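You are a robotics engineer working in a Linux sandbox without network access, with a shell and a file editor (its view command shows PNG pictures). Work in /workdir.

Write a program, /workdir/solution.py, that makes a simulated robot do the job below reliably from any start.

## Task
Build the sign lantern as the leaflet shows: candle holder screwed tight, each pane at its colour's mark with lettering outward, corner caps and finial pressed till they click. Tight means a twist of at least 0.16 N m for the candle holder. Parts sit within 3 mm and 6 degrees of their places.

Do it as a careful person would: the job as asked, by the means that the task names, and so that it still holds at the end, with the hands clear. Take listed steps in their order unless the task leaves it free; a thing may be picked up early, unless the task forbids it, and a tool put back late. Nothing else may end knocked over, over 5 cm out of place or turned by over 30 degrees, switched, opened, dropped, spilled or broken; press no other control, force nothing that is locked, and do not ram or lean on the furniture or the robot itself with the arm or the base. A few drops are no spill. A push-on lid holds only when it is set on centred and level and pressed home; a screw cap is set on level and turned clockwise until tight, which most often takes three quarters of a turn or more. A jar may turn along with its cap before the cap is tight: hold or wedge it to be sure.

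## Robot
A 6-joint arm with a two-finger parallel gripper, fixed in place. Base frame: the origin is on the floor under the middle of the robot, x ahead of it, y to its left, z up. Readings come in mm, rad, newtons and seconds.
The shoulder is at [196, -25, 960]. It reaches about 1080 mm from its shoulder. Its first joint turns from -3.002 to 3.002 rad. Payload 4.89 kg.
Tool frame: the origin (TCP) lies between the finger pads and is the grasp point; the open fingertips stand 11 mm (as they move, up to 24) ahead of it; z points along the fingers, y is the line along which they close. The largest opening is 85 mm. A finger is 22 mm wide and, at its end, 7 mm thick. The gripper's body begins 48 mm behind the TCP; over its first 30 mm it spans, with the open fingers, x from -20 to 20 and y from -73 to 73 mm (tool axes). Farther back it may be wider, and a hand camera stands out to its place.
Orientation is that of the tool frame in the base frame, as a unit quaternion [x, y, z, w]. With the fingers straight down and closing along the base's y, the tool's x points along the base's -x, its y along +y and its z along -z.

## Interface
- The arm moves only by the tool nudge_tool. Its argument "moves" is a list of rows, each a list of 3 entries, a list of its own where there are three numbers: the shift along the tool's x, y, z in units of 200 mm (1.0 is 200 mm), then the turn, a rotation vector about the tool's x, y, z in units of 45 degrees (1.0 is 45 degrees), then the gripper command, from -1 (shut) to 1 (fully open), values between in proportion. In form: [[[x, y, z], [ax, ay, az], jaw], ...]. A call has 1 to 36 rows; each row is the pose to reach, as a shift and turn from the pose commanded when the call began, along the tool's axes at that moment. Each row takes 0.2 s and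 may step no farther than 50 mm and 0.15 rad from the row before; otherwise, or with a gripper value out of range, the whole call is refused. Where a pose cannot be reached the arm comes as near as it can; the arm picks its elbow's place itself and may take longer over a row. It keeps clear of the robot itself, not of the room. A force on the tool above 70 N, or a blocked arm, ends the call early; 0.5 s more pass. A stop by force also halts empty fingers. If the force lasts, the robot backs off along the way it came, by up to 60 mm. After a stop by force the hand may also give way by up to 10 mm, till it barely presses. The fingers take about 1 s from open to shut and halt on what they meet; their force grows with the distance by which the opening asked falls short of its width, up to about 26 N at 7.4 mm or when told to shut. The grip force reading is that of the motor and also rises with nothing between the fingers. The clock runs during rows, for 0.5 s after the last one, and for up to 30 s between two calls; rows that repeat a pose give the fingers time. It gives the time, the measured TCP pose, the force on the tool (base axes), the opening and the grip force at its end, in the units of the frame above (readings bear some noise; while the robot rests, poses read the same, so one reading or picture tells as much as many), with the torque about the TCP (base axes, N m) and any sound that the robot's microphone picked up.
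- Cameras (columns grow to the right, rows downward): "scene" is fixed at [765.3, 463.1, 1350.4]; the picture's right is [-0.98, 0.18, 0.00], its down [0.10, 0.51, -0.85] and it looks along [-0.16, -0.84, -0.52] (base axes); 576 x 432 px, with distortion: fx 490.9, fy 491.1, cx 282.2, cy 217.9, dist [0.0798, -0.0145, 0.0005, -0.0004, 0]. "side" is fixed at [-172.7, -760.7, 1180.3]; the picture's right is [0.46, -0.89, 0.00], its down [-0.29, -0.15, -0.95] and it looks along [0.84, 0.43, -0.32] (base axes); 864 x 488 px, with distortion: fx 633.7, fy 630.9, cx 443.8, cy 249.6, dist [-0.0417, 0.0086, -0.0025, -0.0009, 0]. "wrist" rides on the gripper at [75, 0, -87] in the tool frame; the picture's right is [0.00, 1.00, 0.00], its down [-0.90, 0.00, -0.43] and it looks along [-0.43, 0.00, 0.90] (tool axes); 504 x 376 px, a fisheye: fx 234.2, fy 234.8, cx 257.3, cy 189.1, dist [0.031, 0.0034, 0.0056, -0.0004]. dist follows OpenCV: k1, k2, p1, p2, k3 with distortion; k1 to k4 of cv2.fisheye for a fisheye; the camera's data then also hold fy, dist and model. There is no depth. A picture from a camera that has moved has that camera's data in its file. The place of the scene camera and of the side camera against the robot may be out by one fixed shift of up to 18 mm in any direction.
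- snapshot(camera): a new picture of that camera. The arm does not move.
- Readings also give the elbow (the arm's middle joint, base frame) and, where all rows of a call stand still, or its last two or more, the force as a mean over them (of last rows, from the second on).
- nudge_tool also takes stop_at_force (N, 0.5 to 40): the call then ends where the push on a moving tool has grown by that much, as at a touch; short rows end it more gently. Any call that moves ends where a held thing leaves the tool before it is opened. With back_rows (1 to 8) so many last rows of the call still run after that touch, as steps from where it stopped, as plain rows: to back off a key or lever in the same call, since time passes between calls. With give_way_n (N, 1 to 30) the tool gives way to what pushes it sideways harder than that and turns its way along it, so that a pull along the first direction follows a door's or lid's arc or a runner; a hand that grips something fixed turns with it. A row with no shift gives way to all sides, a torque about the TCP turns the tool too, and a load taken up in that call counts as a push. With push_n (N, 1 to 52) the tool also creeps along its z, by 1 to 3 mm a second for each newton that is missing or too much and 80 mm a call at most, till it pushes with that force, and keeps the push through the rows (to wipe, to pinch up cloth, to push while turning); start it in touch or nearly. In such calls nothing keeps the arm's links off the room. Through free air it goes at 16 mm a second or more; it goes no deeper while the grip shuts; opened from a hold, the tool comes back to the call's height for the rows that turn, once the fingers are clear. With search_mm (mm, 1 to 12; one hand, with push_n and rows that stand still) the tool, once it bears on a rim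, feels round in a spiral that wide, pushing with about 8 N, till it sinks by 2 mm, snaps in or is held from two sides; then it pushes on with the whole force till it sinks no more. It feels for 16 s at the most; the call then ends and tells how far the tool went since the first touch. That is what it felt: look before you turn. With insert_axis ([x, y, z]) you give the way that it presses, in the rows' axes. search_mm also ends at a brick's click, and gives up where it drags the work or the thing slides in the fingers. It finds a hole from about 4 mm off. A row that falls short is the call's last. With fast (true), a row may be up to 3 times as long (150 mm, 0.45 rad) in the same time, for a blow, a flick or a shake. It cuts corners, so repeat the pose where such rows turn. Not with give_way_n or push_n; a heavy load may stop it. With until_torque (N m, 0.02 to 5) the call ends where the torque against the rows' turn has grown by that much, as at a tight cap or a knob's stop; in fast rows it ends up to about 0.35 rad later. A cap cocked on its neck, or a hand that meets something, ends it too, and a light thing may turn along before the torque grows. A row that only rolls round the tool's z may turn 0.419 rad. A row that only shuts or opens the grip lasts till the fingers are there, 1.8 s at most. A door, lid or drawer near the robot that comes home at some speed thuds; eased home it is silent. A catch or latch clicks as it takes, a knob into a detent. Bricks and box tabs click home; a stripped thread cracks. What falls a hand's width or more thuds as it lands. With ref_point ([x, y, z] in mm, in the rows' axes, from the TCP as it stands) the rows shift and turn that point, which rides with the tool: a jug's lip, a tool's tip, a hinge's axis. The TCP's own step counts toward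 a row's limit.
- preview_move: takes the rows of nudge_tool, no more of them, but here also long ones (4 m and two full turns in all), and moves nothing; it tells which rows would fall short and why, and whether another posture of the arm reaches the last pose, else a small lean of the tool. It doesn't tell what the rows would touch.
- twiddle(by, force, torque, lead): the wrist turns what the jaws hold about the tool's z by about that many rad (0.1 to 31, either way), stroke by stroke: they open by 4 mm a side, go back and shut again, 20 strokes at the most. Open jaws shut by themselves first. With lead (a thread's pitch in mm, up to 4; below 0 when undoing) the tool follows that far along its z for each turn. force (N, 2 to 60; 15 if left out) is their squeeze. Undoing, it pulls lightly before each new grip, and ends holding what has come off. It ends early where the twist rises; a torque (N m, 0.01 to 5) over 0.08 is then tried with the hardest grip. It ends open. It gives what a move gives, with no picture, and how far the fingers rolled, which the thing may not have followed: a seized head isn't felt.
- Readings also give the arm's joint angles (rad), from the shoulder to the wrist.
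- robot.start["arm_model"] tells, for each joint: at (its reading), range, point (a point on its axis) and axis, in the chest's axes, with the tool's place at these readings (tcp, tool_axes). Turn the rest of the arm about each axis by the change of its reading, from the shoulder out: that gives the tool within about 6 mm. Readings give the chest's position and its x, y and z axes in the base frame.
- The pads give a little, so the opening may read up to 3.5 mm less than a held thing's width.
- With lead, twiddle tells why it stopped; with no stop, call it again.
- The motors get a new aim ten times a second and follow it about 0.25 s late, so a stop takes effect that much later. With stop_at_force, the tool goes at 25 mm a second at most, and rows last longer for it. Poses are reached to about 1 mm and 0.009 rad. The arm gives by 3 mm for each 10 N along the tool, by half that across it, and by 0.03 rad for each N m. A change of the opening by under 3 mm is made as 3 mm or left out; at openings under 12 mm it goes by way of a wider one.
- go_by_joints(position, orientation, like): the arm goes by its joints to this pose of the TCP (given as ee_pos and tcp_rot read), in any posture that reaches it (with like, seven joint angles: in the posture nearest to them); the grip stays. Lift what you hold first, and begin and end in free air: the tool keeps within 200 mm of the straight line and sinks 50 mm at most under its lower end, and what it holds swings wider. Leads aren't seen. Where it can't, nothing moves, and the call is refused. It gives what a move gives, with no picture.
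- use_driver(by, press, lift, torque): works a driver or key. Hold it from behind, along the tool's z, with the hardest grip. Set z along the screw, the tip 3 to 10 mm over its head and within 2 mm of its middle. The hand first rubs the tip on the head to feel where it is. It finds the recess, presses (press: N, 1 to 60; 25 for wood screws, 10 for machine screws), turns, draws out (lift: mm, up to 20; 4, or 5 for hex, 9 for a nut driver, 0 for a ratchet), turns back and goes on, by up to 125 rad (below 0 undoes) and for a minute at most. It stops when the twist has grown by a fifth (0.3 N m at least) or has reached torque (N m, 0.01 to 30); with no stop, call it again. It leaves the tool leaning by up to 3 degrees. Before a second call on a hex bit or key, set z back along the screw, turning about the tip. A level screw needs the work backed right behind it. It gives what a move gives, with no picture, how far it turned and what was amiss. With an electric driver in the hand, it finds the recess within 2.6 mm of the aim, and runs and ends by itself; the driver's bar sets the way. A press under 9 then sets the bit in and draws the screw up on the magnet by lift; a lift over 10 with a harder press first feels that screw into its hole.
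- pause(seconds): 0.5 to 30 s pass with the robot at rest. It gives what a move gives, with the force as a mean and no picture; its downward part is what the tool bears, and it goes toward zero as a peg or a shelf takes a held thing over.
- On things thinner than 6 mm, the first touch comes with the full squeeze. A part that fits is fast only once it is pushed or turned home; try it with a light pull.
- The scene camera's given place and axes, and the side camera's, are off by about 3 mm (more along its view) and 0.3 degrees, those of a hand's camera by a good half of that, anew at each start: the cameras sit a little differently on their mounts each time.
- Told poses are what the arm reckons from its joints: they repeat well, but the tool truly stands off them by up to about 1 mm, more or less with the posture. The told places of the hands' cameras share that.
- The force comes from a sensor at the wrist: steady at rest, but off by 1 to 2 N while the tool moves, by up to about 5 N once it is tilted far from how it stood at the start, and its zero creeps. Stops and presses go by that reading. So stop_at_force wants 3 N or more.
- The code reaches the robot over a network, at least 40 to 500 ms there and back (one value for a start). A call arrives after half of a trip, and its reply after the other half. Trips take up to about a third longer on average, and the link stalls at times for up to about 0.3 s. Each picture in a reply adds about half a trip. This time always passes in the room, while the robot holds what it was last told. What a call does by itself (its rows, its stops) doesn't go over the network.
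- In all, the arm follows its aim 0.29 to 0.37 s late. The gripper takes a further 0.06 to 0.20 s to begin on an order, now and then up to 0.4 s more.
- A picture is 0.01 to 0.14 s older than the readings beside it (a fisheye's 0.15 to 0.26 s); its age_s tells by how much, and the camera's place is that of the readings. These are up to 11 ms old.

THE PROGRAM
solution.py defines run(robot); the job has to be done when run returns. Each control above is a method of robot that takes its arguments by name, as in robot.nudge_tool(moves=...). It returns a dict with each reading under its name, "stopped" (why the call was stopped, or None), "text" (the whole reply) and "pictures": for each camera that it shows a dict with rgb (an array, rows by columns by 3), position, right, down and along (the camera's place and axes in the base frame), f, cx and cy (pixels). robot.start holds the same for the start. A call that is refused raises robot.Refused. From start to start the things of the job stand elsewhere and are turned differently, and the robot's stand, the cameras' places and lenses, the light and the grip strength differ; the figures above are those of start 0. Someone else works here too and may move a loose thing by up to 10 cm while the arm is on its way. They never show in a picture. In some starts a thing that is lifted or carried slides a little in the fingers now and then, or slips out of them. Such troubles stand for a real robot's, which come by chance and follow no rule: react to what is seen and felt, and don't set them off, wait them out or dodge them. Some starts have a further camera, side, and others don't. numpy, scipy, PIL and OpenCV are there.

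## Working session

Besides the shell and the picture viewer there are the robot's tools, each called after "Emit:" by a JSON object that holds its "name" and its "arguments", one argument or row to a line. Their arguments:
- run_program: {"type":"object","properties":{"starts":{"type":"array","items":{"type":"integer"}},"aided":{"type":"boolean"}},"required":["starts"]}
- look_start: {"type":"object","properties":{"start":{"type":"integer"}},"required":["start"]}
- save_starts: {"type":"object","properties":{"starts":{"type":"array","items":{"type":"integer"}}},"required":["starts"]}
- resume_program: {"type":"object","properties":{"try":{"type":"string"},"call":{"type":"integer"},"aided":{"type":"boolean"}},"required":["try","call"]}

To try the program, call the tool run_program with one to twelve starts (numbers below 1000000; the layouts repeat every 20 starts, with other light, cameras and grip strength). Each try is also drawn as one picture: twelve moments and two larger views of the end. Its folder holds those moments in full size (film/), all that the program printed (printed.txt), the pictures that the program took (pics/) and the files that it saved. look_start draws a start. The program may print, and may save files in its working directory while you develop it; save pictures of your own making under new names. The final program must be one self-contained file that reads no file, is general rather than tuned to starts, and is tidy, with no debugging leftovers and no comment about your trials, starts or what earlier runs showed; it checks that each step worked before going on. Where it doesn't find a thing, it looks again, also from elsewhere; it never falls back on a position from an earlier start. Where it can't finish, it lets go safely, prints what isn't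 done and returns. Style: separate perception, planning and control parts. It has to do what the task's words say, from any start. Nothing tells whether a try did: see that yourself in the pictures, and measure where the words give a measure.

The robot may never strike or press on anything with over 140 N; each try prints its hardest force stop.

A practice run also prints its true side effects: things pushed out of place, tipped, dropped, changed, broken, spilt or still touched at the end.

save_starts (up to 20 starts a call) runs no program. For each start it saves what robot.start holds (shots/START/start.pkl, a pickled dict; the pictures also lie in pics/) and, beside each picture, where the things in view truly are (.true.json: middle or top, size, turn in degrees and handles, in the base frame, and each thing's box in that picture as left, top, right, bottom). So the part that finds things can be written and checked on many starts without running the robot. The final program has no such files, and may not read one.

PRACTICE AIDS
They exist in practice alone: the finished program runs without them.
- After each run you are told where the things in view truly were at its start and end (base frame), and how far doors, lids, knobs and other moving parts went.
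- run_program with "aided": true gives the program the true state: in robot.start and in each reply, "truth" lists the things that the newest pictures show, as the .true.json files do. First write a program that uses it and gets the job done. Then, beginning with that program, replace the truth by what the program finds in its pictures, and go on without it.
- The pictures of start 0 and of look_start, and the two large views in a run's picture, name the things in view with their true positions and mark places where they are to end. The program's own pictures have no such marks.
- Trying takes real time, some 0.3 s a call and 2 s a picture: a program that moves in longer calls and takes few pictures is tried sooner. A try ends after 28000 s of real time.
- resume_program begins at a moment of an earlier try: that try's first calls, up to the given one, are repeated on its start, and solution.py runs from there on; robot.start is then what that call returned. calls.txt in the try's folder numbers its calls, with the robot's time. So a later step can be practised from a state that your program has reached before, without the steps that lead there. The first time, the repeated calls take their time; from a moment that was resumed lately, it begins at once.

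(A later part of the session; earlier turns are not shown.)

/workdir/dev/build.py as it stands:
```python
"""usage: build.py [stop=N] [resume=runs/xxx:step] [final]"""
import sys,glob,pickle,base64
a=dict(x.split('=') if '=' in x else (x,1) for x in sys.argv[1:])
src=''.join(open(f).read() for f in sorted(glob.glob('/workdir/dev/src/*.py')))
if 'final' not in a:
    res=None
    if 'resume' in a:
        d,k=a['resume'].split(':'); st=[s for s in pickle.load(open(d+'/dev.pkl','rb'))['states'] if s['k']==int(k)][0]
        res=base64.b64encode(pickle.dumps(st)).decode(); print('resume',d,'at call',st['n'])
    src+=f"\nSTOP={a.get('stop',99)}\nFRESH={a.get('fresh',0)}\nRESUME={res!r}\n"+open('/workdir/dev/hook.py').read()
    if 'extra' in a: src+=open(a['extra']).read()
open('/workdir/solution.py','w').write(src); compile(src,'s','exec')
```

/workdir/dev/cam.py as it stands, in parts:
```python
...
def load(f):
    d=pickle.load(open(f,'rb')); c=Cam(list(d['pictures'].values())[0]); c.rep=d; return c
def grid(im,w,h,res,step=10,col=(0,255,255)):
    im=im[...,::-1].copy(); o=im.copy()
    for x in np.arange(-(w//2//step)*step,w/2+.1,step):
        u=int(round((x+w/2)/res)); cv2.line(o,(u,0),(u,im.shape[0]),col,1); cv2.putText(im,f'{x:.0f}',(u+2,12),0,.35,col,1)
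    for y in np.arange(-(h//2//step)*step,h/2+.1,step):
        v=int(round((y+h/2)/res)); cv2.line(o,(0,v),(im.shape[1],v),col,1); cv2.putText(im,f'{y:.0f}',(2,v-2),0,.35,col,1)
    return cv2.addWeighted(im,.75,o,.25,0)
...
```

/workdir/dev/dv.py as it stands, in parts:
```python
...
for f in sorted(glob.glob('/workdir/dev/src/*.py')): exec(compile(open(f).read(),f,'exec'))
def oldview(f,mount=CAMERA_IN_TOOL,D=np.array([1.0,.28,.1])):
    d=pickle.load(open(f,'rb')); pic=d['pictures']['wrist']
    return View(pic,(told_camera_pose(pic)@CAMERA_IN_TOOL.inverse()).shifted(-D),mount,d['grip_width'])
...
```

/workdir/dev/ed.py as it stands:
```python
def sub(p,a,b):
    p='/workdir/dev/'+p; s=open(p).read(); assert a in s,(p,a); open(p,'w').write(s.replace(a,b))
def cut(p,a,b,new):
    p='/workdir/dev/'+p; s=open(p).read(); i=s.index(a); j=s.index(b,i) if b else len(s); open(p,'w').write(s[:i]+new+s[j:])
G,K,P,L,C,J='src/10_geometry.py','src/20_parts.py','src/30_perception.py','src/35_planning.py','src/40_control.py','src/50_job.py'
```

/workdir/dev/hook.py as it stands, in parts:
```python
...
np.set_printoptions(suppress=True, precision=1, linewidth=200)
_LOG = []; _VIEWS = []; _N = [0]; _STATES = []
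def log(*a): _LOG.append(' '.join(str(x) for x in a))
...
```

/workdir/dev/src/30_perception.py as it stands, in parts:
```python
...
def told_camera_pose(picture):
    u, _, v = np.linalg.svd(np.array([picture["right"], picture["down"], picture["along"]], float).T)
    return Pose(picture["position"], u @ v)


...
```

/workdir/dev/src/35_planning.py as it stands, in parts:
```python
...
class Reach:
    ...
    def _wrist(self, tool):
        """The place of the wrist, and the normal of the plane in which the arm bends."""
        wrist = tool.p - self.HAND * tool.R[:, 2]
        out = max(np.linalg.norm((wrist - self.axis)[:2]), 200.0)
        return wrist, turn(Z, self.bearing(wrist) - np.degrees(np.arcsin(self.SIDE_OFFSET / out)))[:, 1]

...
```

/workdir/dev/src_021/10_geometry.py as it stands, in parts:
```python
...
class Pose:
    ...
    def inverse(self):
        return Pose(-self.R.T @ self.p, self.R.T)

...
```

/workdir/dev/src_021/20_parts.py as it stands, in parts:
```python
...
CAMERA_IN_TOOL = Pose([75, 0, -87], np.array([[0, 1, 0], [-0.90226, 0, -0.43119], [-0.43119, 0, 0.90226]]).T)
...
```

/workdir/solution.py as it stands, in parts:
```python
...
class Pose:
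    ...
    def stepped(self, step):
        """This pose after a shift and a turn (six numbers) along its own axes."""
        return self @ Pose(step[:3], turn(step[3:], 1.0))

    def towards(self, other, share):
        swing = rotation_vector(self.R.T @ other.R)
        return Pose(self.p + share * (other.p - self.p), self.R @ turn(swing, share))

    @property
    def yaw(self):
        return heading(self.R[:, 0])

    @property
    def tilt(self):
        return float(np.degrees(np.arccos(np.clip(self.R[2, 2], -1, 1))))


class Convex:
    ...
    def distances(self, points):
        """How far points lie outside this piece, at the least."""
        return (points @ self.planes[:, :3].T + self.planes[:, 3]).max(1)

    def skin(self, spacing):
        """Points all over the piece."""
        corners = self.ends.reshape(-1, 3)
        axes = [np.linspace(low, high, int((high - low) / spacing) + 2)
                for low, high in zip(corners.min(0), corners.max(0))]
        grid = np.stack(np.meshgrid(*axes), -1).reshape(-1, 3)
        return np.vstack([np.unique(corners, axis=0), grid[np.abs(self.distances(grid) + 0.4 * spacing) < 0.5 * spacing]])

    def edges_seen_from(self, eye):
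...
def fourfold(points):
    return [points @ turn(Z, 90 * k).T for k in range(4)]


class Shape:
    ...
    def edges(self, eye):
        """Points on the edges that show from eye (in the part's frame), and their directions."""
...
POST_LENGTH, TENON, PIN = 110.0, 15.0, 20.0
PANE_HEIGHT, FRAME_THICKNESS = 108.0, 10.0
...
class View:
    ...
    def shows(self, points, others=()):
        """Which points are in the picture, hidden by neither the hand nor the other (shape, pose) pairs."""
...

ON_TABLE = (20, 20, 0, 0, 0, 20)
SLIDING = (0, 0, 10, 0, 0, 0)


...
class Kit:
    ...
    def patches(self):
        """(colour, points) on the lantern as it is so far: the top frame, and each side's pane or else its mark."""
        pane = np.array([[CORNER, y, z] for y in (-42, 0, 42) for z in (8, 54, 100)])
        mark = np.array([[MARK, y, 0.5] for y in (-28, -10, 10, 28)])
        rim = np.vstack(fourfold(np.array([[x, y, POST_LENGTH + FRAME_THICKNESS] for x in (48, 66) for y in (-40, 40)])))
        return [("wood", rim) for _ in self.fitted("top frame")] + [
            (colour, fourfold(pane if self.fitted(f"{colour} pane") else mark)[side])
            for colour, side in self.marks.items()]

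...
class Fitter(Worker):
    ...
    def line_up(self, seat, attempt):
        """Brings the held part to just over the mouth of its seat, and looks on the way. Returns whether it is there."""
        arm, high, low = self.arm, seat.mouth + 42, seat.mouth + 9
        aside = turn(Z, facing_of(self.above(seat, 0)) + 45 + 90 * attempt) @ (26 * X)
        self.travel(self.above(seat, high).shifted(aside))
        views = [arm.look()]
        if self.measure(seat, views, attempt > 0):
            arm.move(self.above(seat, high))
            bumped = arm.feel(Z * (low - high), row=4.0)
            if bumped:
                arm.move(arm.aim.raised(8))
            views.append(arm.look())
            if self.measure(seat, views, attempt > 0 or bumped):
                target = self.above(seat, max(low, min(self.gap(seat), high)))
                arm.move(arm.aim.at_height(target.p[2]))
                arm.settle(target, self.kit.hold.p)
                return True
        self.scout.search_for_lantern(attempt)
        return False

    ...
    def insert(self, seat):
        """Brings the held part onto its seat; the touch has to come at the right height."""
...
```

```bash
cd /workdir; cat > tmp/e.py <<'EOF'
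import sys; sys.path.insert(0,'/workdir/dev')
from ed import *
s=open('/workdir/dev/'+G).read()
if not s.startswith('"""'):
    open('/workdir/dev/'+G,'w').write('''"""Builds the sign lantern from its kit, as the leaflet shows.

Perception finds the parts by their colours in pictures of the hand camera and fits their edges. Planning chooses
grasps and ways that keep clear of all that was found. Control takes each part, measures how it sits in the fingers,
feels it onto its seat and sees that it stands there before the next step begins.
"""

'''+s)
EOF
python tmp/e.py; python dev/build.py final; wc solution.py; python -m pyflakes solution.py 2>&1 | head; awk 'length>120{print FILENAME": "FNR": "length}' solution.py; python - <<'EOF'
import ast,re,collections
src=open('/workdir/solution.py').read(); t=ast.parse(src)
defs=set()
for n in ast.walk(t):
    if isinstance(n,(ast.FunctionDef,ast.ClassDef)): defs.add(n.name)
    if isinstance(n,ast.Attribute) and isinstance(n.ctx,ast.Store): defs.add(n.attr)
    if isinstance(n,ast.Name) and isinstance(n.ctx,ast.Store): defs.add(n.id)
    if isinstance(n,ast.arg): defs.add(n.arg)
loads=collections.Counter()
for n in ast.walk(t):
    if isinstance(n,ast.Attribute) and isinstance(n.ctx,ast.Load): loads[n.attr]+=1
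    if isinstance(n,ast.Name) and isinstance(n.ctx,ast.Load): loads[n.id]+=1
print('unused',sorted(d for d in defs if not loads[d] and not d.startswith('_')))
for f in ast.walk(t):
    if isinstance(f,ast.FunctionDef):
        st={n.id for n in ast.walk(f) if isinstance(n,ast.Name) and isinstance(n.ctx,ast.Store)}|{a.arg for a in f.args.args}
        ld={n.id for n in ast.walk(f) if isinstance(n,ast.Name) and isinstance(n.ctx,ast.Load)}
        u=st-ld-{'_','self'}
        if u: print(f.name,u)
EOF
grep -n "#" solution.py | grep -v "====" | cut -c1-150; grep -n -i "open(\|pickle\|truth\|debug\|trial\|start [0-9]" solution.py | cut -c1-140
```

```text
 1682  9183 78963 solution.py
python3.13: No module named pyflakes
solution.py: 122: 122
solution.py: 991: 121
solution.py: 1444: 121
unused ['SLIDING', 'run', 'tilt']
23:# Geometry (lengths in mm, angles in degrees unless a name says otherwise)
55:        self.R = 1.5 * R - 0.5 * R @ R.T @ R        # keeps rounding errors from piling up
217:# The kit and the hand. A part's origin is the middle of the face on which it rests.
253:# What the parts stand in and on, in the frame of the posts' row, the top frame, a pane and a tray.
260:# Hue (middle, half width), least saturation, and range of brightness.
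277:        self.least = least            # how well a place has to show the signs, from 0 to 1
278:        self.rest = rest              # height of its origin over the tray's floor
279:        self.symmetry = symmetry      # turn after which it looks the same; None for round parts
329:# Perception
710:    unseen = 0.06       # between the contrast of a plain face and that of a lettered one
785:# Planning
788:CRAMPED = 100.0     # the cost of a pose in which the hand would touch something
789:BARRED = 1000.0     # the cost of a pose that the arm cannot take
790:LIFT = 50.0         # how far a part is raised before it is carried off
791:WORK_HEIGHT = 800.0     # about the height of a work table
792:LOOKOUT = 1090.0    # a height of the hand that is clear of all that stands on one
898:        self.home = pose                        # where it stood at first
900:        self.period = kind.symmetry or 15       # the turn from one way of fitting it to the next
901:        self.seat = None                        # its pose on the base, once it is fitted
902:        self.front = None                       # which way a pane's lettering faces
952:        self.fixtures, self.bumps = [], []      # (shape, pose) of racks and rims, and of what the fingers ran into
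953:        self.held, self.hold = None, None       # the part in the fingers, and its pose in the tool frame
1062:# Control
1074:    GIVE = np.array([0.3, 0.3, 0.45])       # mm for each newton
1081:        self.least_opening = -1.0       # fingers that close farther than this have lost what they held
1292:                if part.shape is POST:      # it can stand only in its rack, and square to it
1355:        self.first_hold = None      # the held part's pose in the tool frame when it was taken
1357:    # ---- Taking ----
1367:            if np.linalg.norm(part.pose.p - place) > 5:     # what the fingers met may have been the part itself
1408:    # ---- Fitting ----
1435:        if self.kit.held.shape is not PANE:     # a pane shows only its edge; the touch tells how far it has slid
1533:# The job
1540:    TIGHT = 0.26        # N m, well over the least twist that counts as tight
1541:    STROKE = 240        # degrees of one turn of the wrist
552:def edge_merits(shape, pose, pivot, trials, views, others=(), level_share=None):
553:    """For each trial step of the pivot, how much contrast lies on the shape's edges.
558:    merits, level = [np.zeros((0, len(trials)))], [np.zeros(0)]
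565:            columns = np.clip(np.round((slopes @ trials.T + reach) / trace.STEP).astype(int), 0, step.shape[1] - 1)
578:    trials = np.array(list(itertools.product(shifts, shifts, [0], leans, [0], twists)))
582:        merits = edge_merits(shape, pose, pose, trials, views, others)
583:        found.append((merits.max(), pose.stepped(trials[merits.argmax()])))
596:        trials = np.array(list(itertools.product(
598:        merits = edge_merits(shape, pose, pads, trials, views, level_share=0.6)
599:        merits -= 0.02 * np.abs(trials[:, [0, 3, 4, 5]]).sum(1)
600:        return merits.max(), pads.stepped(trials[merits.argmax()]) @ pads.inverse() @ pose
```

```bash
cd /workdir; sed -n '122p;991p;1444p' solution.py; cat > tmp/e.py <<'EOF'
import sys; sys.path.insert(0,'/workdir/dev')
from ed import *
sub(P,'SLIDING = (0, 0, 10, 0, 0, 0)\n','')
sub(P,'ON_TABLE = (20, 20, 0, 0, 0, 20)','ON_TABLE = (20, 20, 0, 0, 0, 20)     # how far a thing that stands level may shift along, and turn about, each axis')
sub(G,'''
    @property
    def tilt(self):
        return float(np.degrees(np.arccos(np.clip(self.R[2, 2], -1, 1))))
''','')
sub('hook.py',"_LOG = [];","Pose.tilt = property(lambda s: float(np.degrees(np.arccos(np.clip(s.R[2, 2], -1, 1)))))\n_LOG = [];")
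sub('dv.py',"def oldview","Pose.tilt = property(lambda s: float(np.degrees(np.arccos(np.clip(s.R[2, 2], -1, 1)))))\ndef oldview")
sub(G,'''        return np.vstack([np.unique(corners, axis=0), grid[np.abs(self.distances(grid) + 0.4 * spacing) < 0.5 * spacing]])
''','''        outermost = np.abs(self.distances(grid) + 0.4 * spacing) < 0.5 * spacing
        return np.vstack([np.unique(corners, axis=0), grid[outermost]])
''')
sub(L,'''        rim = np.vstack(fourfold(np.array([[x, y, POST_LENGTH + FRAME_THICKNESS] for x in (48, 66) for y in (-40, 40)])))
        return [("wood", rim) for _''','''        bar = np.array([[x, y, POST_LENGTH + FRAME_THICKNESS] for x in (48, 66) for y in (-40, 40)])
        return [("wood", np.vstack(fourfold(bar))) for _''')
sub(C,'Brings the held part to just over the mouth of its seat, and looks on the way. Returns whether it is there.','Brings the held part to just over its seat\'s mouth, and looks on the way. Returns whether it is there.')
EOF
python tmp/e.py; python dev/build.py final; awk 'length>120{print FILENAME": "FNR": "length}' solution.py; python -c "
import runpy; m=runpy.run_path('solution.py'); print('ok', m['run'])"; sed -n '/^# The job/,$p' solution.py | sed -n 45,85p; md5sum solution.py; cp solution.py tmp/final_a.py
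```

```text
        return np.vstack([np.unique(corners, axis=0), grid[np.abs(self.distances(grid) + 0.4 * spacing) < 0.5 * spacing]])
        rim = np.vstack(fourfold(np.array([[x, y, POST_LENGTH + FRAME_THICKNESS] for x in (48, 66) for y in (-40, 40)])))
        """Brings the held part to just over the mouth of its seat, and looks on the way. Returns whether it is there."""
ok <function run at 0x7fce8033aa20>
        try:
            if self.kit.held:
                arm.move(arm.reach.drawn_in(arm.aim.raised(LIFT)))
                self.fitter.set_down(self.kit.held.upright)
            arm.move(arm.reach.drawn_in(arm.aim.at_height(max(arm.aim.p[2], LOOKOUT))))
        except Trouble as trouble:
            print(f"The hand could not be taken away: {trouble}.")

    def survey(self):
        eye = self.scene_camera
        workplace = eye.p + eye.R[:, 2] * (WORK_HEIGHT - eye.p[2]) / eye.R[2, 2]
        self.scout.find_lantern(self.arm.reach.bearing(workplace))
        self.scout.find_kit()

    def fit_holder(self):
        arm, kit, fitter = self.arm, self.kit, self.fitter
        holder = kit.loose("candle holder")[0]
        fitter.take(holder)
        if holder.lean:
            fitter.set_down(fitter.planner.handiest(holder, holder.home))
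            fitter.take(holder)
        if holder.lean:
            raise Trouble("the candle holder cannot be taken from straight above")
        wound_back = arm.reach.easy_facing(kit.base.p) + self.STROKE / 2 + 10 - kit.base.yaw
        fitter.insert(Seat(Pose.upright(6.4 * Z, wound_back), 8))
        tight = self.screw_down()
        fitter.leave_on(Seat(Pose(3.5 * Z), 0))
        if not tight:
            raise Trouble("the candle holder is not screwed down tight")

    def screw_down(self):
        """Turns the holder clockwise, stroke by stroke. Returns whether it got tight, and did not just jam at once."""
        arm = self.arm
        start, slack = arm.aim, arm.twist()
        for stroke in range(10):
            arm.move(arm.aim.raised(-3.5))
            if arm.roll(self.STROKE, torque=0.14):
                for _ in range(12):
                    arm.send([arm.aim.stepped([0, 0, 0, 0, 0, 3])])
                    if arm.twist() - slack > self.TIGHT:
                        return stroke > 0
745855d887f6876fca299ce90335cb0f  solution.py
```

Emit:
{"name": "run_program", "arguments": {
  "starts": [312,313,314,315,316,317,318,319,320,321,322,323]
}}

```text
start 312: the program ran to its end; ended at 1041 s after 483 calls; force stops 0; side effects: none; picture: runs/025_start312/film.png
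truly, at the start (base frame, mm): sign lantern base middle [602.0, -369.0, 751.0], turned -148.0 degrees; sign candle middle [414.0, -440.0, 759.0], turned -137.0 degrees; glass chimney middle [515.0, -546.0, 770.0], turned -137.0 degrees; lantern post middle [884.0, -165.0, 807.0], turned -135.0 degrees; lantern post middle [840.0, -209.0, 807.0], turned -135.0 degrees; lantern post middle [796.0, -253.0, 807.0], turned -135.0 degrees; lantern post middle [752.0, -297.0, 807.0], turned -135.0 degrees; green lantern pane middle [364.0, -595.0, 788.0], turned -137.0 degrees; orange lantern pane middle [423.0, -658.0, 788.0], turned -137.0 degrees; blue lantern pane middle [334.0, -564.0, 788.0], turned -137.0 degrees; yellow lantern pane middle [393.0, -626.0, 788.0], turned -137.0 degrees; lantern top frame middle [735.0, -85.0, 747.0], turned -135.0 degrees; lantern roof middle [333.0, -471.0, 765.0], turned -67.0 degrees; candle holder middle [460.0, -488.0, 747.0], turned -137.0 degrees; corner cap middle [603.0, -136.0, 743.0], turned -135.0 degrees; corner cap middle [640.0, -173.0, 743.0], turned -135.0 degrees
truly, at the end (base frame, mm): sign lantern base middle [601.0, -368.0, 751.0], turned -148.0 degrees; sign candle middle [601.0, -369.0, 800.0], turned -119.0 degrees; glass chimney middle [601.0, -368.0, 811.0], turned -119.0 degrees; lantern post middle [526.0, -351.0, 816.0], turned -148.0 degrees; lantern post middle [618.0, -292.0, 816.0], turned 122.0 degrees; lantern post middle [677.0, -386.0, 816.0], turned 122.0 degrees; lantern post middle [584.0, -444.0, 816.0], turned -149.0 degrees; green lantern pane middle [572.0, -322.0, 812.0], turned -147.0 degrees; orange lantern pane middle [555.0, -398.0, 812.0], turned -58.0 degrees; blue lantern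 pane middle [631.0, -415.0, 812.0], turned 32.0 degrees; yellow lantern pane middle [649.0, -340.0, 812.0], turned 122.0 degrees; lantern top frame middle [601.0, -369.0, 873.0], turned 122.0 degrees; lantern roof middle [602.0, -368.0, 902.0], turned -58.0 degrees; candle holder middle [601.0, -368.0, 774.0], turned 9.0 degrees; corner cap middle [618.0, -292.0, 888.0], turned -133.0 degrees; corner cap middle [526.0, -351.0, 888.0], turned -162.0 degrees
The lantern is built.

start 313: the program ran to its end; ended at 1174 s after 526 calls; force stops 0; side effects: none; picture: runs/025_start313/film.png
truly, at the start (base frame, mm): sign lantern base middle [569.0, -494.0, 751.0], turned -138.0 degrees; sign candle middle [451.0, -608.0, 759.0], turned -135.0 degrees; glass chimney middle [555.0, -712.0, 770.0], turned -135.0 degrees; lantern post middle [911.0, -361.0, 807.0], turned -138.0 degrees; lantern post middle [865.0, -403.0, 807.0], turned -138.0 degrees; lantern post middle [818.0, -444.0, 807.0], turned -138.0 degrees; lantern post middle [772.0, -485.0, 807.0], turned -138.0 degrees; green lantern pane middle [406.0, -765.0, 788.0], turned -135.0 degrees; orange lantern pane middle [467.0, -825.0, 788.0], turned -135.0 degrees; blue lantern pane middle [375.0, -735.0, 788.0], turned -135.0 degrees; yellow lantern pane middle [436.0, -795.0, 788.0], turned -135.0 degrees; lantern top frame middle [767.0, -273.0, 747.0], turned -138.0 degrees; lantern roof middle [317.0, -677.0, 765.0], turned -135.0 degrees; candle holder middle [498.0, -655.0, 747.0], turned -135.0 degrees; corner cap middle [632.0, -317.0, 743.0], turned -138.0 degrees; corner cap middle [667.0, -356.0, 743.0], turned -138.0 degrees
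truly, at the end (base frame, mm): sign lantern base middle [569.0, -494.0, 751.0], turned -138.0 degrees; sign candle middle [569.0, -494.0, 800.0], turned -124.0 degrees; glass chimney middle [570.0, -495.0, 811.0], turned -123.0 degrees; lantern post middle [647.0, -499.0, 816.0], turned -137.0 degrees; lantern post middle [492.0, -490.0, 816.0], turned -139.0 degrees; lantern post middle [565.0, -572.0, 816.0], turned 129.0 degrees; lantern post middle [574.0, -417.0, 816.0], turned -136.0 degrees; green lantern pane middle [533.0, -454.0, 812.0], turned -138.0 degrees; orange lantern pane middle [529.0, -531.0, 812.0], turned -48.0 degrees; blue lantern pane middle [606.0, -535.0, 812.0], turned 42.0 degrees; yellow lantern pane middle [611.0, -458.0, 812.0], turned 132.0 degrees; lantern top frame middle [570.0, -494.0, 873.0], turned 132.0 degrees; lantern roof middle [570.0, -494.0, 903.0], turned -138.0 degrees; candle holder middle [569.0, -494.0, 774.0], turned 46.0 degrees; corner cap middle [574.0, -417.0, 888.0], turned -141.0 degrees; corner cap middle [492.0, -490.0, 888.0], turned -156.0 degrees
The lantern is built.

start 314: the program ran to its end; ended at 1126 s after 490 calls; force stops 0; side effects: none; picture: runs/025_start314/film.png
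truly, at the start (base frame, mm): sign lantern base middle [565.0, -402.0, 751.0], turned -147.0 degrees; sign candle middle [416.0, -493.0, 759.0], turned -135.0 degrees; glass chimney middle [520.0, -597.0, 770.0], turned -135.0 degrees; lantern post middle [897.0, -225.0, 807.0], turned -131.0 degrees; lantern post middle [856.0, -271.0, 807.0], turned -131.0 degrees; lantern post middle [815.0, -318.0, 807.0], turned -131.0 degrees; lantern post middle [774.0, -365.0, 807.0], turned -131.0 degrees; green lantern pane middle [371.0, -650.0, 788.0], turned -135.0 degrees; orange lantern pane middle [431.0, -711.0, 788.0], turned -135.0 degrees; blue lantern pane middle [340.0, -620.0, 788.0], turned -135.0 degrees; yellow lantern pane middle [401.0, -681.0, 788.0], turned -135.0 degrees; lantern top frame middle [744.0, -154.0, 747.0], turned -131.0 degrees; lantern roof middle [282.0, -562.0, 765.0], turned -135.0 degrees; candle holder middle [463.0, -541.0, 747.0], turned -135.0 degrees; corner cap middle [615.0, -214.0, 743.0], turned -131.0 degrees; corner cap middle [654.0, -248.0, 743.0], turned -131.0 degrees
truly, at the end (base frame, mm): sign lantern base middle [565.0, -402.0, 751.0], turned -147.0 degrees; sign candle middle [565.0, -402.0, 800.0], turned -117.0 degrees; glass chimney middle [565.0, -402.0, 811.0], turned -133.0 degrees; lantern post middle [641.0, -419.0, 816.0], turned 123.0 degrees; lantern post middle [549.0, -478.0, 816.0], turned 121.0 degrees; lantern post middle [489.0, -386.0, 816.0], turned -148.0 degrees; lantern post middle [581.0, -326.0, 816.0], turned 122.0 degrees; green lantern pane middle [535.0, -356.0, 812.0], turned -147.0 degrees; orange lantern pane middle [520.0, -432.0, 812.0], turned -57.0 degrees; blue lantern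 pane middle [596.0, -449.0, 812.0], turned 33.0 degrees; yellow lantern pane middle [612.0, -373.0, 812.0], turned 123.0 degrees; lantern top frame middle [565.0, -402.0, 873.0], turned 123.0 degrees; lantern roof middle [566.0, -402.0, 903.0], turned -147.0 degrees; candle holder middle [565.0, -402.0, 774.0], turned 46.0 degrees; corner cap middle [549.0, -479.0, 888.0], turned -144.0 degrees; corner cap middle [489.0, -386.0, 888.0], turned -144.0 degrees
The lantern is built.

start 315: the program ran to its end; ended at 1019 s after 499 calls; force stops 0; side effects: none; picture: runs/025_start315/film.png
truly, at the start (base frame, mm): sign lantern base middle [577.0, -361.0, 751.0], turned -139.0 degrees; sign candle middle [435.0, -468.0, 759.0], turned -130.0 degrees; glass chimney middle [547.0, -562.0, 770.0], turned -130.0 degrees; lantern post middle [915.0, -216.0, 807.0], turned -143.0 degrees; lantern post middle [866.0, -253.0, 807.0], turned -143.0 degrees; lantern post middle [816.0, -290.0, 807.0], turned -143.0 degrees; lantern post middle [766.0, -327.0, 807.0], turned -143.0 degrees; green lantern pane middle [403.0, -628.0, 788.0], turned -130.0 degrees; orange lantern pane middle [469.0, -683.0, 788.0], turned -130.0 degrees; blue lantern pane middle [370.0, -600.0, 788.0], turned -130.0 degrees; yellow lantern pane middle [436.0, -655.0, 788.0], turned -130.0 degrees; lantern top frame middle [780.0, -115.0, 747.0], turned -143.0 degrees; lantern roof middle [308.0, -547.0, 765.0], turned -130.0 degrees; candle holder middle [486.0, -511.0, 747.0], turned -130.0 degrees; corner cap middle [641.0, -147.0, 743.0], turned -143.0 degrees; corner cap middle [673.0, -189.0, 743.0], turned -143.0 degrees
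truly, at the end (base frame, mm): sign lantern base middle [577.0, -361.0, 751.0], turned -139.0 degrees; sign candle middle [577.0, -361.0, 800.0], turned -118.0 degrees; glass chimney middle [578.0, -362.0, 811.0], turned -119.0 degrees; lantern post middle [583.0, -283.0, 816.0], turned 131.0 degrees; lantern post middle [500.0, -356.0, 816.0], turned -139.0 degrees; lantern post middle [572.0, -438.0, 816.0], turned 131.0 degrees; lantern post middle [655.0, -366.0, 816.0], turned 131.0 degrees; green lantern pane middle [542.0, -319.0, 812.0], turned -139.0 degrees; orange lantern pane middle [537.0, -397.0, 812.0], turned -49.0 degrees; blue lantern pane middle [614.0, -402.0, 812.0], turned 41.0 degrees; yellow lantern pane middle [619.0, -325.0, 812.0], turned 131.0 degrees; lantern top frame middle [578.0, -360.0, 873.0], turned 131.0 degrees; lantern roof middle [578.0, -360.0, 902.0], turned -139.0 degrees; candle holder middle [577.0, -361.0, 774.0], turned 40.0 degrees; corner cap middle [572.0, -438.0, 888.0], turned -138.0 degrees; corner cap middle [500.0, -356.0, 888.0], turned -162.0 degrees
The lantern is built.

start 316: the program ran to its end; ended at 1028 s after 496 calls; force stops 0; side effects: none; picture: runs/025_start316/film.png
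truly, at the start (base frame, mm): sign lantern base middle [571.0, -326.0, 751.0], turned 139.0 degrees; sign candle middle [381.0, -387.0, 759.0], turned -135.0 degrees; glass chimney middle [485.0, -491.0, 770.0], turned -135.0 degrees; lantern post middle [849.0, -130.0, 807.0], turned -135.0 degrees; lantern post middle [805.0, -174.0, 807.0], turned -135.0 degrees; lantern post middle [761.0, -217.0, 807.0], turned -135.0 degrees; lantern post middle [717.0, -261.0, 807.0], turned -135.0 degrees; green lantern pane middle [335.0, -544.0, 788.0], turned -135.0 degrees; orange lantern pane middle [396.0, -605.0, 788.0], turned -135.0 degrees; blue lantern pane middle [305.0, -514.0, 788.0], turned -135.0 degrees; yellow lantern pane middle [366.0, -574.0, 788.0], turned -135.0 degrees; lantern top frame middle [700.0, -49.0, 747.0], turned -135.0 degrees; lantern roof middle [247.0, -456.0, 765.0], turned -135.0 degrees; candle holder middle [428.0, -435.0, 747.0], turned -135.0 degrees; corner cap middle [568.0, -101.0, 743.0], turned -135.0 degrees; corner cap middle [605.0, -138.0, 743.0], turned -135.0 degrees
truly, at the end (base frame, mm): sign lantern base middle [571.0, -326.0, 751.0], turned 139.0 degrees; sign candle middle [571.0, -326.0, 800.0], turned -116.0 degrees; glass chimney middle [570.0, -326.0, 811.0], turned -115.0 degrees; lantern post middle [648.0, -321.0, 816.0], turned 140.0 degrees; lantern post middle [565.0, -248.0, 816.0], turned -132.0 degrees; lantern post middle [576.0, -403.0, 816.0], turned 139.0 degrees; lantern post middle [493.0, -331.0, 816.0], turned -132.0 degrees; green lantern pane middle [607.0, -285.0, 812.0], turned 139.0 degrees; orange lantern pane middle [530.0, -289.0, 812.0], turned -131.0 degrees; blue lantern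 pane middle [534.0, -367.0, 812.0], turned -41.0 degrees; yellow lantern pane middle [613.0, -362.0, 812.0], turned 49.0 degrees; lantern top frame middle [571.0, -325.0, 873.0], turned 139.0 degrees; lantern roof middle [571.0, -325.0, 902.0], turned -131.0 degrees; candle holder middle [571.0, -326.0, 774.0], turned 53.0 degrees; corner cap middle [648.0, -321.0, 888.0], turned -131.0 degrees; corner cap middle [493.0, -331.0, 888.0], turned -161.0 degrees
The lantern is built.

start 317: the program ran to its end; ended at 950 s after 466 calls; force stops 0; side effects: none; picture: runs/025_start317/film.png
truly, at the start (base frame, mm): sign lantern base middle [527.0, -296.0, 751.0], turned -130.0 degrees; sign candle middle [349.0, -392.0, 759.0], turned -128.0 degrees; glass chimney middle [465.0, -483.0, 770.0], turned -128.0 degrees; lantern post middle [854.0, -129.0, 807.0], turned -138.0 degrees; lantern post middle [807.0, -171.0, 807.0], turned -138.0 degrees; lantern post middle [761.0, -212.0, 807.0], turned -138.0 degrees; lantern post middle [715.0, -253.0, 807.0], turned -138.0 degrees; green lantern pane middle [323.0, -553.0, 788.0], turned -128.0 degrees; orange lantern pane middle [391.0, -606.0, 788.0], turned -128.0 degrees; blue lantern pane middle [289.0, -527.0, 788.0], turned -128.0 degrees; yellow lantern pane middle [357.0, -580.0, 788.0], turned -128.0 degrees; lantern top frame middle [710.0, -41.0, 747.0], turned -138.0 degrees; lantern roof middle [225.0, -477.0, 765.0], turned -128.0 degrees; candle holder middle [402.0, -433.0, 747.0], turned -128.0 degrees; corner cap middle [575.0, -85.0, 743.0], turned -138.0 degrees; corner cap middle [609.0, -124.0, 743.0], turned -138.0 degrees
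truly, at the end (base frame, mm): sign lantern base middle [527.0, -296.0, 751.0], turned -131.0 degrees; sign candle middle [527.0, -296.0, 800.0], turned -93.0 degrees; glass chimney middle [527.0, -296.0, 811.0], turned -108.0 degrees; lantern post middle [521.0, -218.0, 816.0], turned 140.0 degrees; lantern post middle [449.0, -302.0, 816.0], turned -132.0 degrees; lantern post middle [534.0, -373.0, 816.0], turned 139.0 degrees; lantern post middle [605.0, -289.0, 816.0], turned 140.0 degrees; green lantern pane middle [485.0, -260.0, 812.0], turned -130.0 degrees; orange lantern pane middle [491.0, -337.0, 812.0], turned -40.0 degrees; blue lantern pane middle [570.0, -331.0, 812.0], turned 50.0 degrees; yellow lantern pane middle [563.0, -253.0, 812.0], turned 140.0 degrees; lantern top frame middle [527.0, -295.0, 873.0], turned 140.0 degrees; lantern roof middle [527.0, -295.0, 902.0], turned -130.0 degrees; candle holder middle [527.0, -296.0, 774.0], turned 49.0 degrees; corner cap middle [605.0, -289.0, 888.0], turned -133.0 degrees; corner cap middle [449.0, -302.0, 888.0], turned -163.0 degrees
The lantern is built.

start 318: the program ran to its end; ended at 1119 s after 532 calls; force stops 0; side effects: none; picture: runs/025_start318/film.png
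truly, at the start (base frame, mm): sign lantern base middle [624.0, -330.0, 751.0], turned -143.0 degrees; sign candle middle [448.0, -405.0, 759.0], turned -137.0 degrees; glass chimney middle [548.0, -513.0, 770.0], turned -137.0 degrees; lantern post middle [920.0, -138.0, 807.0], turned -138.0 degrees; lantern post middle [874.0, -179.0, 807.0], turned -138.0 degrees; lantern post middle [828.0, -221.0, 807.0], turned -138.0 degrees; lantern post middle [782.0, -263.0, 807.0], turned -138.0 degrees; green lantern pane middle [396.0, -560.0, 788.0], turned -137.0 degrees; orange lantern pane middle [455.0, -623.0, 788.0], turned -137.0 degrees; blue lantern pane middle [367.0, -529.0, 788.0], turned -137.0 degrees; yellow lantern pane middle [426.0, -591.0, 788.0], turned -137.0 degrees; lantern top frame middle [776.0, -50.0, 747.0], turned -138.0 degrees; lantern roof middle [344.0, -438.0, 765.0], turned 51.0 degrees; candle holder middle [493.0, -454.0, 747.0], turned -137.0 degrees; corner cap middle [641.0, -95.0, 743.0], turned -138.0 degrees; corner cap middle [676.0, -133.0, 743.0], turned -138.0 degrees
truly, at the end (base frame, mm): sign lantern base middle [624.0, -330.0, 751.0], turned -143.0 degrees; sign candle middle [624.0, -330.0, 800.0], turned -129.0 degrees; glass chimney middle [624.0, -330.0, 811.0], turned -129.0 degrees; lantern post middle [702.0, -340.0, 816.0], turned 127.0 degrees; lantern post middle [634.0, -253.0, 816.0], turned -142.0 degrees; lantern post middle [614.0, -407.0, 816.0], turned 126.0 degrees; lantern post middle [547.0, -320.0, 816.0], turned -142.0 degrees; green lantern pane middle [590.0, -287.0, 812.0], turned -142.0 degrees; orange lantern pane middle [581.0, -363.0, 812.0], turned -52.0 degrees; blue lantern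 pane middle [658.0, -373.0, 812.0], turned 38.0 degrees; yellow lantern pane middle [669.0, -297.0, 812.0], turned 128.0 degrees; lantern top frame middle [625.0, -331.0, 873.0], turned 127.0 degrees; lantern roof middle [625.0, -330.0, 903.0], turned 37.0 degrees; candle holder middle [624.0, -330.0, 774.0], turned 52.0 degrees; corner cap middle [702.0, -340.0, 888.0], turned -128.0 degrees; corner cap middle [546.0, -320.0, 889.0], turned -158.0 degrees
The lantern is built.

start 319: the program ran to its end; ended at 954 s after 481 calls; force stops 0; side effects: none; picture: runs/025_start319/film.png
truly, at the start (base frame, mm): sign lantern base middle [559.0, -415.0, 751.0], turned -134.0 degrees; sign candle middle [416.0, -493.0, 759.0], turned -135.0 degrees; glass chimney middle [520.0, -597.0, 770.0], turned -135.0 degrees; lantern post middle [880.0, -257.0, 807.0], turned -138.0 degrees; lantern post middle [834.0, -299.0, 807.0], turned -138.0 degrees; lantern post middle [788.0, -340.0, 807.0], turned -138.0 degrees; lantern post middle [742.0, -382.0, 807.0], turned -138.0 degrees; green lantern pane middle [371.0, -650.0, 788.0], turned -135.0 degrees; orange lantern pane middle [431.0, -711.0, 788.0], turned -135.0 degrees; blue lantern pane middle [340.0, -620.0, 788.0], turned -135.0 degrees; yellow lantern pane middle [401.0, -681.0, 788.0], turned -135.0 degrees; lantern top frame middle [736.0, -169.0, 747.0], turned -138.0 degrees; lantern roof middle [282.0, -562.0, 765.0], turned -135.0 degrees; candle holder middle [463.0, -541.0, 747.0], turned -135.0 degrees; corner cap middle [601.0, -214.0, 743.0], turned -138.0 degrees; corner cap middle [636.0, -252.0, 743.0], turned -138.0 degrees
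truly, at the end (base frame, mm): sign lantern base middle [558.0, -415.0, 751.0], turned -134.0 degrees; sign candle middle [558.0, -415.0, 800.0], turned -119.0 degrees; glass chimney middle [558.0, -415.0, 811.0], turned -134.0 degrees; lantern post middle [637.0, -415.0, 816.0], turned 136.0 degrees; lantern post middle [481.0, -417.0, 816.0], turned -137.0 degrees; lantern post middle [560.0, -494.0, 816.0], turned 137.0 degrees; lantern post middle [557.0, -338.0, 816.0], turned -133.0 degrees; green lantern pane middle [519.0, -378.0, 812.0], turned -134.0 degrees; orange lantern pane middle [519.0, -455.0, 812.0], turned -44.0 degrees; blue lantern pane middle [598.0, -454.0, 812.0], turned 46.0 degrees; yellow lantern pane middle [597.0, -377.0, 812.0], turned 136.0 degrees; lantern top frame middle [559.0, -416.0, 873.0], turned 136.0 degrees; lantern roof middle [559.0, -415.0, 903.0], turned -134.0 degrees; candle holder middle [558.0, -415.0, 774.0], turned 50.0 degrees; corner cap middle [560.0, -494.0, 888.0], turned -153.0 degrees; corner cap middle [480.0, -417.0, 888.0], turned -152.0 degrees
The lantern is built.

start 320: the program ran to its end; ended at 995 s after 496 calls; force stops 0; side effects: none; picture: runs/025_start320/film.png
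truly, at the start (base frame, mm): sign lantern base middle [658.0, -365.0, 751.0], turned -130.0 degrees; sign candle middle [522.0, -458.0, 759.0], turned -135.0 degrees; glass chimney middle [626.0, -562.0, 770.0], turned -135.0 degrees; lantern post middle [991.0, -217.0, 807.0], turned -139.0 degrees; lantern post middle [944.0, -258.0, 807.0], turned -139.0 degrees; lantern post middle [898.0, -299.0, 807.0], turned -139.0 degrees; lantern post middle [851.0, -340.0, 807.0], turned -139.0 degrees; green lantern pane middle [476.0, -615.0, 788.0], turned -135.0 degrees; orange lantern pane middle [537.0, -676.0, 788.0], turned -135.0 degrees; blue lantern pane middle [446.0, -585.0, 788.0], turned -135.0 degrees; yellow lantern pane middle [507.0, -645.0, 788.0], turned -135.0 degrees; lantern top frame middle [847.0, -127.0, 747.0], turned -139.0 degrees; lantern roof middle [424.0, -514.0, 765.0], turned -126.0 degrees; candle holder middle [569.0, -506.0, 747.0], turned -135.0 degrees; corner cap middle [712.0, -171.0, 743.0], turned -139.0 degrees; corner cap middle [747.0, -210.0, 743.0], turned -139.0 degrees
truly, at the end (base frame, mm): sign lantern base middle [657.0, -365.0, 751.0], turned -130.0 degrees; sign candle middle [657.0, -365.0, 800.0], turned -114.0 degrees; glass chimney middle [658.0, -365.0, 811.0], turned -115.0 degrees; lantern post middle [664.0, -443.0, 816.0], turned -132.0 degrees; lantern post middle [580.0, -372.0, 816.0], turned -133.0 degrees; lantern post middle [735.0, -359.0, 816.0], turned 140.0 degrees; lantern post middle [651.0, -288.0, 816.0], turned -130.0 degrees; green lantern pane middle [616.0, -331.0, 812.0], turned -130.0 degrees; orange lantern pane middle [622.0, -408.0, 812.0], turned -40.0 degrees; blue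 lantern pane middle [700.0, -400.0, 812.0], turned 50.0 degrees; yellow lantern pane middle [693.0, -324.0, 812.0], turned 140.0 degrees; lantern top frame middle [658.0, -365.0, 873.0], turned 140.0 degrees; lantern roof middle [658.0, -365.0, 902.0], turned -130.0 degrees; candle holder middle [657.0, -365.0, 774.0], turned 60.0 degrees; corner cap middle [651.0, -288.0, 888.0], turned -133.0 degrees; corner cap middle [664.0, -443.0, 888.0], turned -163.0 degrees
The lantern is built.

start 321: the program ran to its end; ended at 999 s after 492 calls; force stops 0; side effects: none; picture: runs/025_start321/film.png
truly, at the start (base frame, mm): sign lantern base middle [542.0, -452.0, 751.0], turned -138.0 degrees; sign candle middle [383.0, -544.0, 759.0], turned -134.0 degrees; glass chimney middle [490.0, -646.0, 770.0], turned -134.0 degrees; lantern post middle [850.0, -269.0, 807.0], turned -137.0 degrees; lantern post middle [805.0, -311.0, 807.0], turned -137.0 degrees; lantern post middle [759.0, -353.0, 807.0], turned -137.0 degrees; lantern post middle [714.0, -395.0, 807.0], turned -137.0 degrees; green lantern pane middle [341.0, -702.0, 788.0], turned -134.0 degrees; orange lantern pane middle [403.0, -761.0, 788.0], turned -134.0 degrees; blue lantern pane middle [310.0, -672.0, 788.0], turned -134.0 degrees; yellow lantern pane middle [372.0, -732.0, 788.0], turned -134.0 degrees; lantern top frame middle [705.0, -183.0, 747.0], turned -137.0 degrees; lantern roof middle [251.0, -616.0, 765.0], turned -134.0 degrees; candle holder middle [432.0, -590.0, 747.0], turned -134.0 degrees; corner cap middle [571.0, -229.0, 743.0], turned -137.0 degrees; corner cap middle [606.0, -267.0, 743.0], turned -137.0 degrees
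truly, at the end (base frame, mm): sign lantern base middle [542.0, -452.0, 751.0], turned -139.0 degrees; sign candle middle [542.0, -452.0, 800.0], turned -123.0 degrees; glass chimney middle [542.0, -453.0, 811.0], turned -123.0 degrees; lantern post middle [547.0, -374.0, 816.0], turned -138.0 degrees; lantern post middle [537.0, -530.0, 816.0], turned 131.0 degrees; lantern post middle [464.0, -447.0, 816.0], turned -139.0 degrees; lantern post middle [620.0, -457.0, 816.0], turned 132.0 degrees; green lantern pane middle [506.0, -410.0, 812.0], turned -139.0 degrees; orange lantern pane middle [500.0, -489.0, 812.0], turned -49.0 degrees; blue lantern pane middle [578.0, -493.0, 812.0], turned 41.0 degrees; yellow lantern pane middle [583.0, -416.0, 812.0], turned 131.0 degrees; lantern top frame middle [542.0, -452.0, 873.0], turned 131.0 degrees; lantern roof middle [541.0, -452.0, 902.0], turned -139.0 degrees; candle holder middle [542.0, -452.0, 774.0], turned 43.0 degrees; corner cap middle [547.0, -374.0, 888.0], turned -127.0 degrees; corner cap middle [464.0, -447.0, 888.0], turned -157.0 degrees
The lantern is built.

start 322: the program ran to its end; ended at 1314 s after 545 calls; force stops 0; side effects: none; picture: runs/025_start322/film.png
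truly, at the start (base frame, mm): sign lantern base middle [666.0, -292.0, 751.0], turned -49.0 degrees; sign candle middle [477.0, -352.0, 759.0], turned -133.0 degrees; glass chimney middle [585.0, -451.0, 770.0], turned -133.0 degrees; lantern post middle [956.0, -106.0, 807.0], turned -141.0 degrees; lantern post middle [908.0, -145.0, 807.0], turned -141.0 degrees; lantern post middle [860.0, -185.0, 807.0], turned -141.0 degrees; lantern post middle [812.0, -224.0, 807.0], turned -141.0 degrees; green lantern pane middle [438.0, -511.0, 788.0], turned -133.0 degrees; orange lantern pane middle [502.0, -569.0, 788.0], turned -133.0 degrees; blue lantern pane middle [407.0, -482.0, 788.0], turned -133.0 degrees; yellow lantern pane middle [470.0, -540.0, 788.0], turned -133.0 degrees; lantern top frame middle [816.0, -11.0, 747.0], turned -141.0 degrees; lantern roof middle [367.0, -401.0, 765.0], turned -168.0 degrees; candle holder middle [527.0, -397.0, 747.0], turned -133.0 degrees; corner cap middle [679.0, -50.0, 743.0], turned -141.0 degrees; corner cap middle [712.0, -90.0, 743.0], turned -141.0 degrees
truly, at the end (base frame, mm): sign lantern base middle [666.0, -292.0, 751.0], turned -49.0 degrees; sign candle middle [666.0, -292.0, 800.0], turned -106.0 degrees; glass chimney middle [666.0, -292.0, 811.0], turned -107.0 degrees; lantern post middle [744.0, -297.0, 816.0], turned 131.0 degrees; lantern post middle [671.0, -215.0, 816.0], turned 131.0 degrees; lantern post middle [588.0, -287.0, 816.0], turned -139.0 degrees; lantern post middle [661.0, -369.0, 816.0], turned 131.0 degrees; green lantern pane middle [624.0, -329.0, 812.0], turned -49.0 degrees; orange lantern pane middle [702.0, -334.0, 812.0], turned 41.0 degrees; blue lantern pane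 middle [708.0, -256.0, 812.0], turned 131.0 degrees; yellow lantern pane middle [630.0, -252.0, 812.0], turned -139.0 degrees; lantern top frame middle [666.0, -292.0, 873.0], turned 131.0 degrees; lantern roof middle [666.0, -292.0, 902.0], turned -139.0 degrees; candle holder middle [666.0, -292.0, 774.0], turned 28.0 degrees; corner cap middle [743.0, -297.0, 889.0], turned -127.0 degrees; corner cap middle [588.0, -287.0, 888.0], turned -161.0 degrees
The lantern is built.

start 323: the program ran to its end; ended at 1106 s after 513 calls; force stops 0; side effects: none; picture: runs/025_start323/film.png
truly, at the start (base frame, mm): sign lantern base middle [607.0, -313.0, 751.0], turned -132.0 degrees; sign candle middle [451.0, -387.0, 759.0], turned -135.0 degrees; glass chimney middle [555.0, -491.0, 770.0], turned -135.0 degrees; lantern post middle [919.0, -130.0, 807.0], turned -135.0 degrees; lantern post middle [875.0, -174.0, 807.0], turned -135.0 degrees; lantern post middle [832.0, -217.0, 807.0], turned -135.0 degrees; lantern post middle [788.0, -261.0, 807.0], turned -135.0 degrees; green lantern pane middle [406.0, -544.0, 788.0], turned -135.0 degrees; orange lantern pane middle [467.0, -605.0, 788.0], turned -135.0 degrees; blue lantern pane middle [375.0, -514.0, 788.0], turned -135.0 degrees; yellow lantern pane middle [436.0, -574.0, 788.0], turned -135.0 degrees; lantern top frame middle [771.0, -49.0, 747.0], turned -135.0 degrees; lantern roof middle [311.0, -484.0, 765.0], turned -151.0 degrees; candle holder middle [499.0, -435.0, 747.0], turned -135.0 degrees; corner cap middle [639.0, -101.0, 743.0], turned -135.0 degrees; corner cap middle [675.0, -138.0, 743.0], turned -135.0 degrees
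truly, at the end (base frame, mm): sign lantern base middle [607.0, -312.0, 751.0], turned -132.0 degrees; sign candle middle [607.0, -312.0, 800.0], turned -117.0 degrees; glass chimney middle [608.0, -312.0, 811.0], turned -117.0 degrees; lantern post middle [612.0, -390.0, 816.0], turned 138.0 degrees; lantern post middle [602.0, -235.0, 816.0], turned -129.0 degrees; lantern post middle [685.0, -308.0, 816.0], turned 139.0 degrees; lantern post middle [529.0, -317.0, 816.0], turned -132.0 degrees; green lantern pane middle [566.0, -277.0, 812.0], turned -132.0 degrees; orange lantern pane middle [571.0, -353.0, 812.0], turned -42.0 degrees; blue lantern pane middle [648.0, -349.0, 812.0], turned 49.0 degrees; yellow lantern pane middle [644.0, -271.0, 812.0], turned 138.0 degrees; lantern top frame middle [607.0, -313.0, 873.0], turned 138.0 degrees; lantern roof middle [607.0, -313.0, 902.0], turned -132.0 degrees; candle holder middle [607.0, -312.0, 774.0], turned 59.0 degrees; corner cap middle [685.0, -308.0, 888.0], turned -132.0 degrees; corner cap middle [529.0, -317.0, 888.0], turned -142.0 degrees
The lantern is built.
```

```bash
cd /workdir; ls runs/025_start322 runs/025_start322/film; ls runs/025_start322/pics | tail -3; sed -n '60,75p' runs/025_start322/calls.txt | cut -c1-260; cat runs/025_start322/pics/$(ls runs/025_start322/pics | grep json | tail -1) | head -c 700
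```

```text
runs/025_start322:
calls.txt
film
film.png
pics
printed.txt
solution.py

runs/025_start322/film:
00_0s.png
01_40s.png
02_100s.png
03_144s.png
04_204s.png
05_319s.png
06_448s.png
07_691s.png
08_811s.png
09_952s.png
10_1174s.png
11_1314s.png
595_wrist.png
604_wrist.json
604_wrist.png
60 163.3 s snapshot
61 165.8 s nudge_tool
62 171.3 s nudge_tool
63 171.7 s snapshot
64 174.0 s nudge_tool
65 176.9 s nudge_tool
66 177.3 s snapshot
67 179.8 s nudge_tool
68 181.8 s nudge_tool
69 183.8 s nudge_tool
70 188.1 s nudge_tool
71 189.9 s nudge_tool
72 191.4 s nudge_tool
73 192.6 s nudge_tool
74 193.9 s nudge_tool
75 195.2 s nudge_tool
{"position": [594.4, -268.8, 1091.7], "right": [0.3259, 0.9454, 0.0019], "down": [0.8512, -0.2944, 0.4346], "along": [0.4114, -0.1401, -0.9006], "f": 234.2, "cx": 257.3, "cy": 189.1, "fy": 234.8, "dist": [0.031, 0.0034, 0.0056, -0.0004], "model": "fisheye", "age_s": 0.232}
```

```bash
cd /workdir; cat > dev/fin.py <<'EOF'
"""fin.py RUN: for runs without a log, lists the searches (high, leaned views after the survey)"""
import sys,glob,json,os,numpy as np
sys.path.insert(0,'/workdir/dev')
from dv import *
for d in sorted(glob.glob(f'/workdir/runs/{sys.argv[1]}_*')):
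    fs=sorted(glob.glob(d+'/pics/*_wrist.json'),key=lambda f:int(os.path.basename(f).split('_')[0]))
    T=[told_camera_pose(json.load(open(f)))@CAMERA_IN_TOOL.inverse() for f in fs]; n=[int(os.path.basename(f).split('_')[0]) for f in fs]
    lean=[180-t.tilt for t in T]
    s=[i for i in range(14,len(T)-2) if abs(lean[i]-22)<1 and abs(lean[i+1]-3)<1 and abs(lean[i+2]-22)<1]
    print(d[-3:],len(fs),[(n[i-2:i+1],T[i-1].p.round().astype(int).tolist()) for i in s])
EOF
python dev/fin.py 025
```

```text
312 126 []
313 132 [([435, 438, 442], [701, -393, 760])]
314 126 []
315 131 [([397, 401, 404], [704, -230, 760])]
316 131 [([491, 494, 498], [247, -456, 798])]
317 126 []
318 131 [([551, 554, 557], [403, -356, 761])]
319 126 []
320 132 [([487, 491, 495], [423, -512, 798])]
321 126 []
322 134 [([42, 46, 50], [527, -399, 761])]
323 131 [([414, 417, 420], [749, -211, 758])]
```

```bash
cd /workdir; python - <<'EOF'
import cv2,numpy as np,glob
ev={313:(435,438),315:(397,401),316:(491,494),318:(551,554),320:(487,491),322:(42,46),323:(414,417)}
rows=[[],[]]
for s,ns in ev.items():
    for r,n in zip(rows,ns):
        im=cv2.imread(f'runs/025_start{s}/pics/{n:03d}_wrist.png')[20:330,110:400]; im=cv2.resize(im,(217,232)); cv2.putText(im,f'{s} #{n}',(3,14),0,.5,(255,255,255),1); r.append(im)
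cv2.imwrite('tmp/a.png',np.vstack([np.hstack(r) for r in rows]))
EOF
python - <<'EOF'
import glob,os
for s in 312,313,318,322:
    n=sorted(int(os.path.basename(f).split('_')[0]) for f in glob.glob(f'/workdir/runs/025_start{s}/pics/*_wrist.png'))
    print(s,[(a,b-a) for a,b in zip(n,n[1:]) if b-a>9])
EOF
```

```text
312 [(53, 71), (366, 11), (412, 10)]
313 [(56, 66), (140, 10), (410, 13), (460, 10), (485, 11), (516, 11), (570, 10)]
318 [(57, 84), (423, 11), (448, 13), (482, 12), (516, 12)]
322 [(89, 65), (442, 15), (473, 13), (507, 14), (542, 12)]
```

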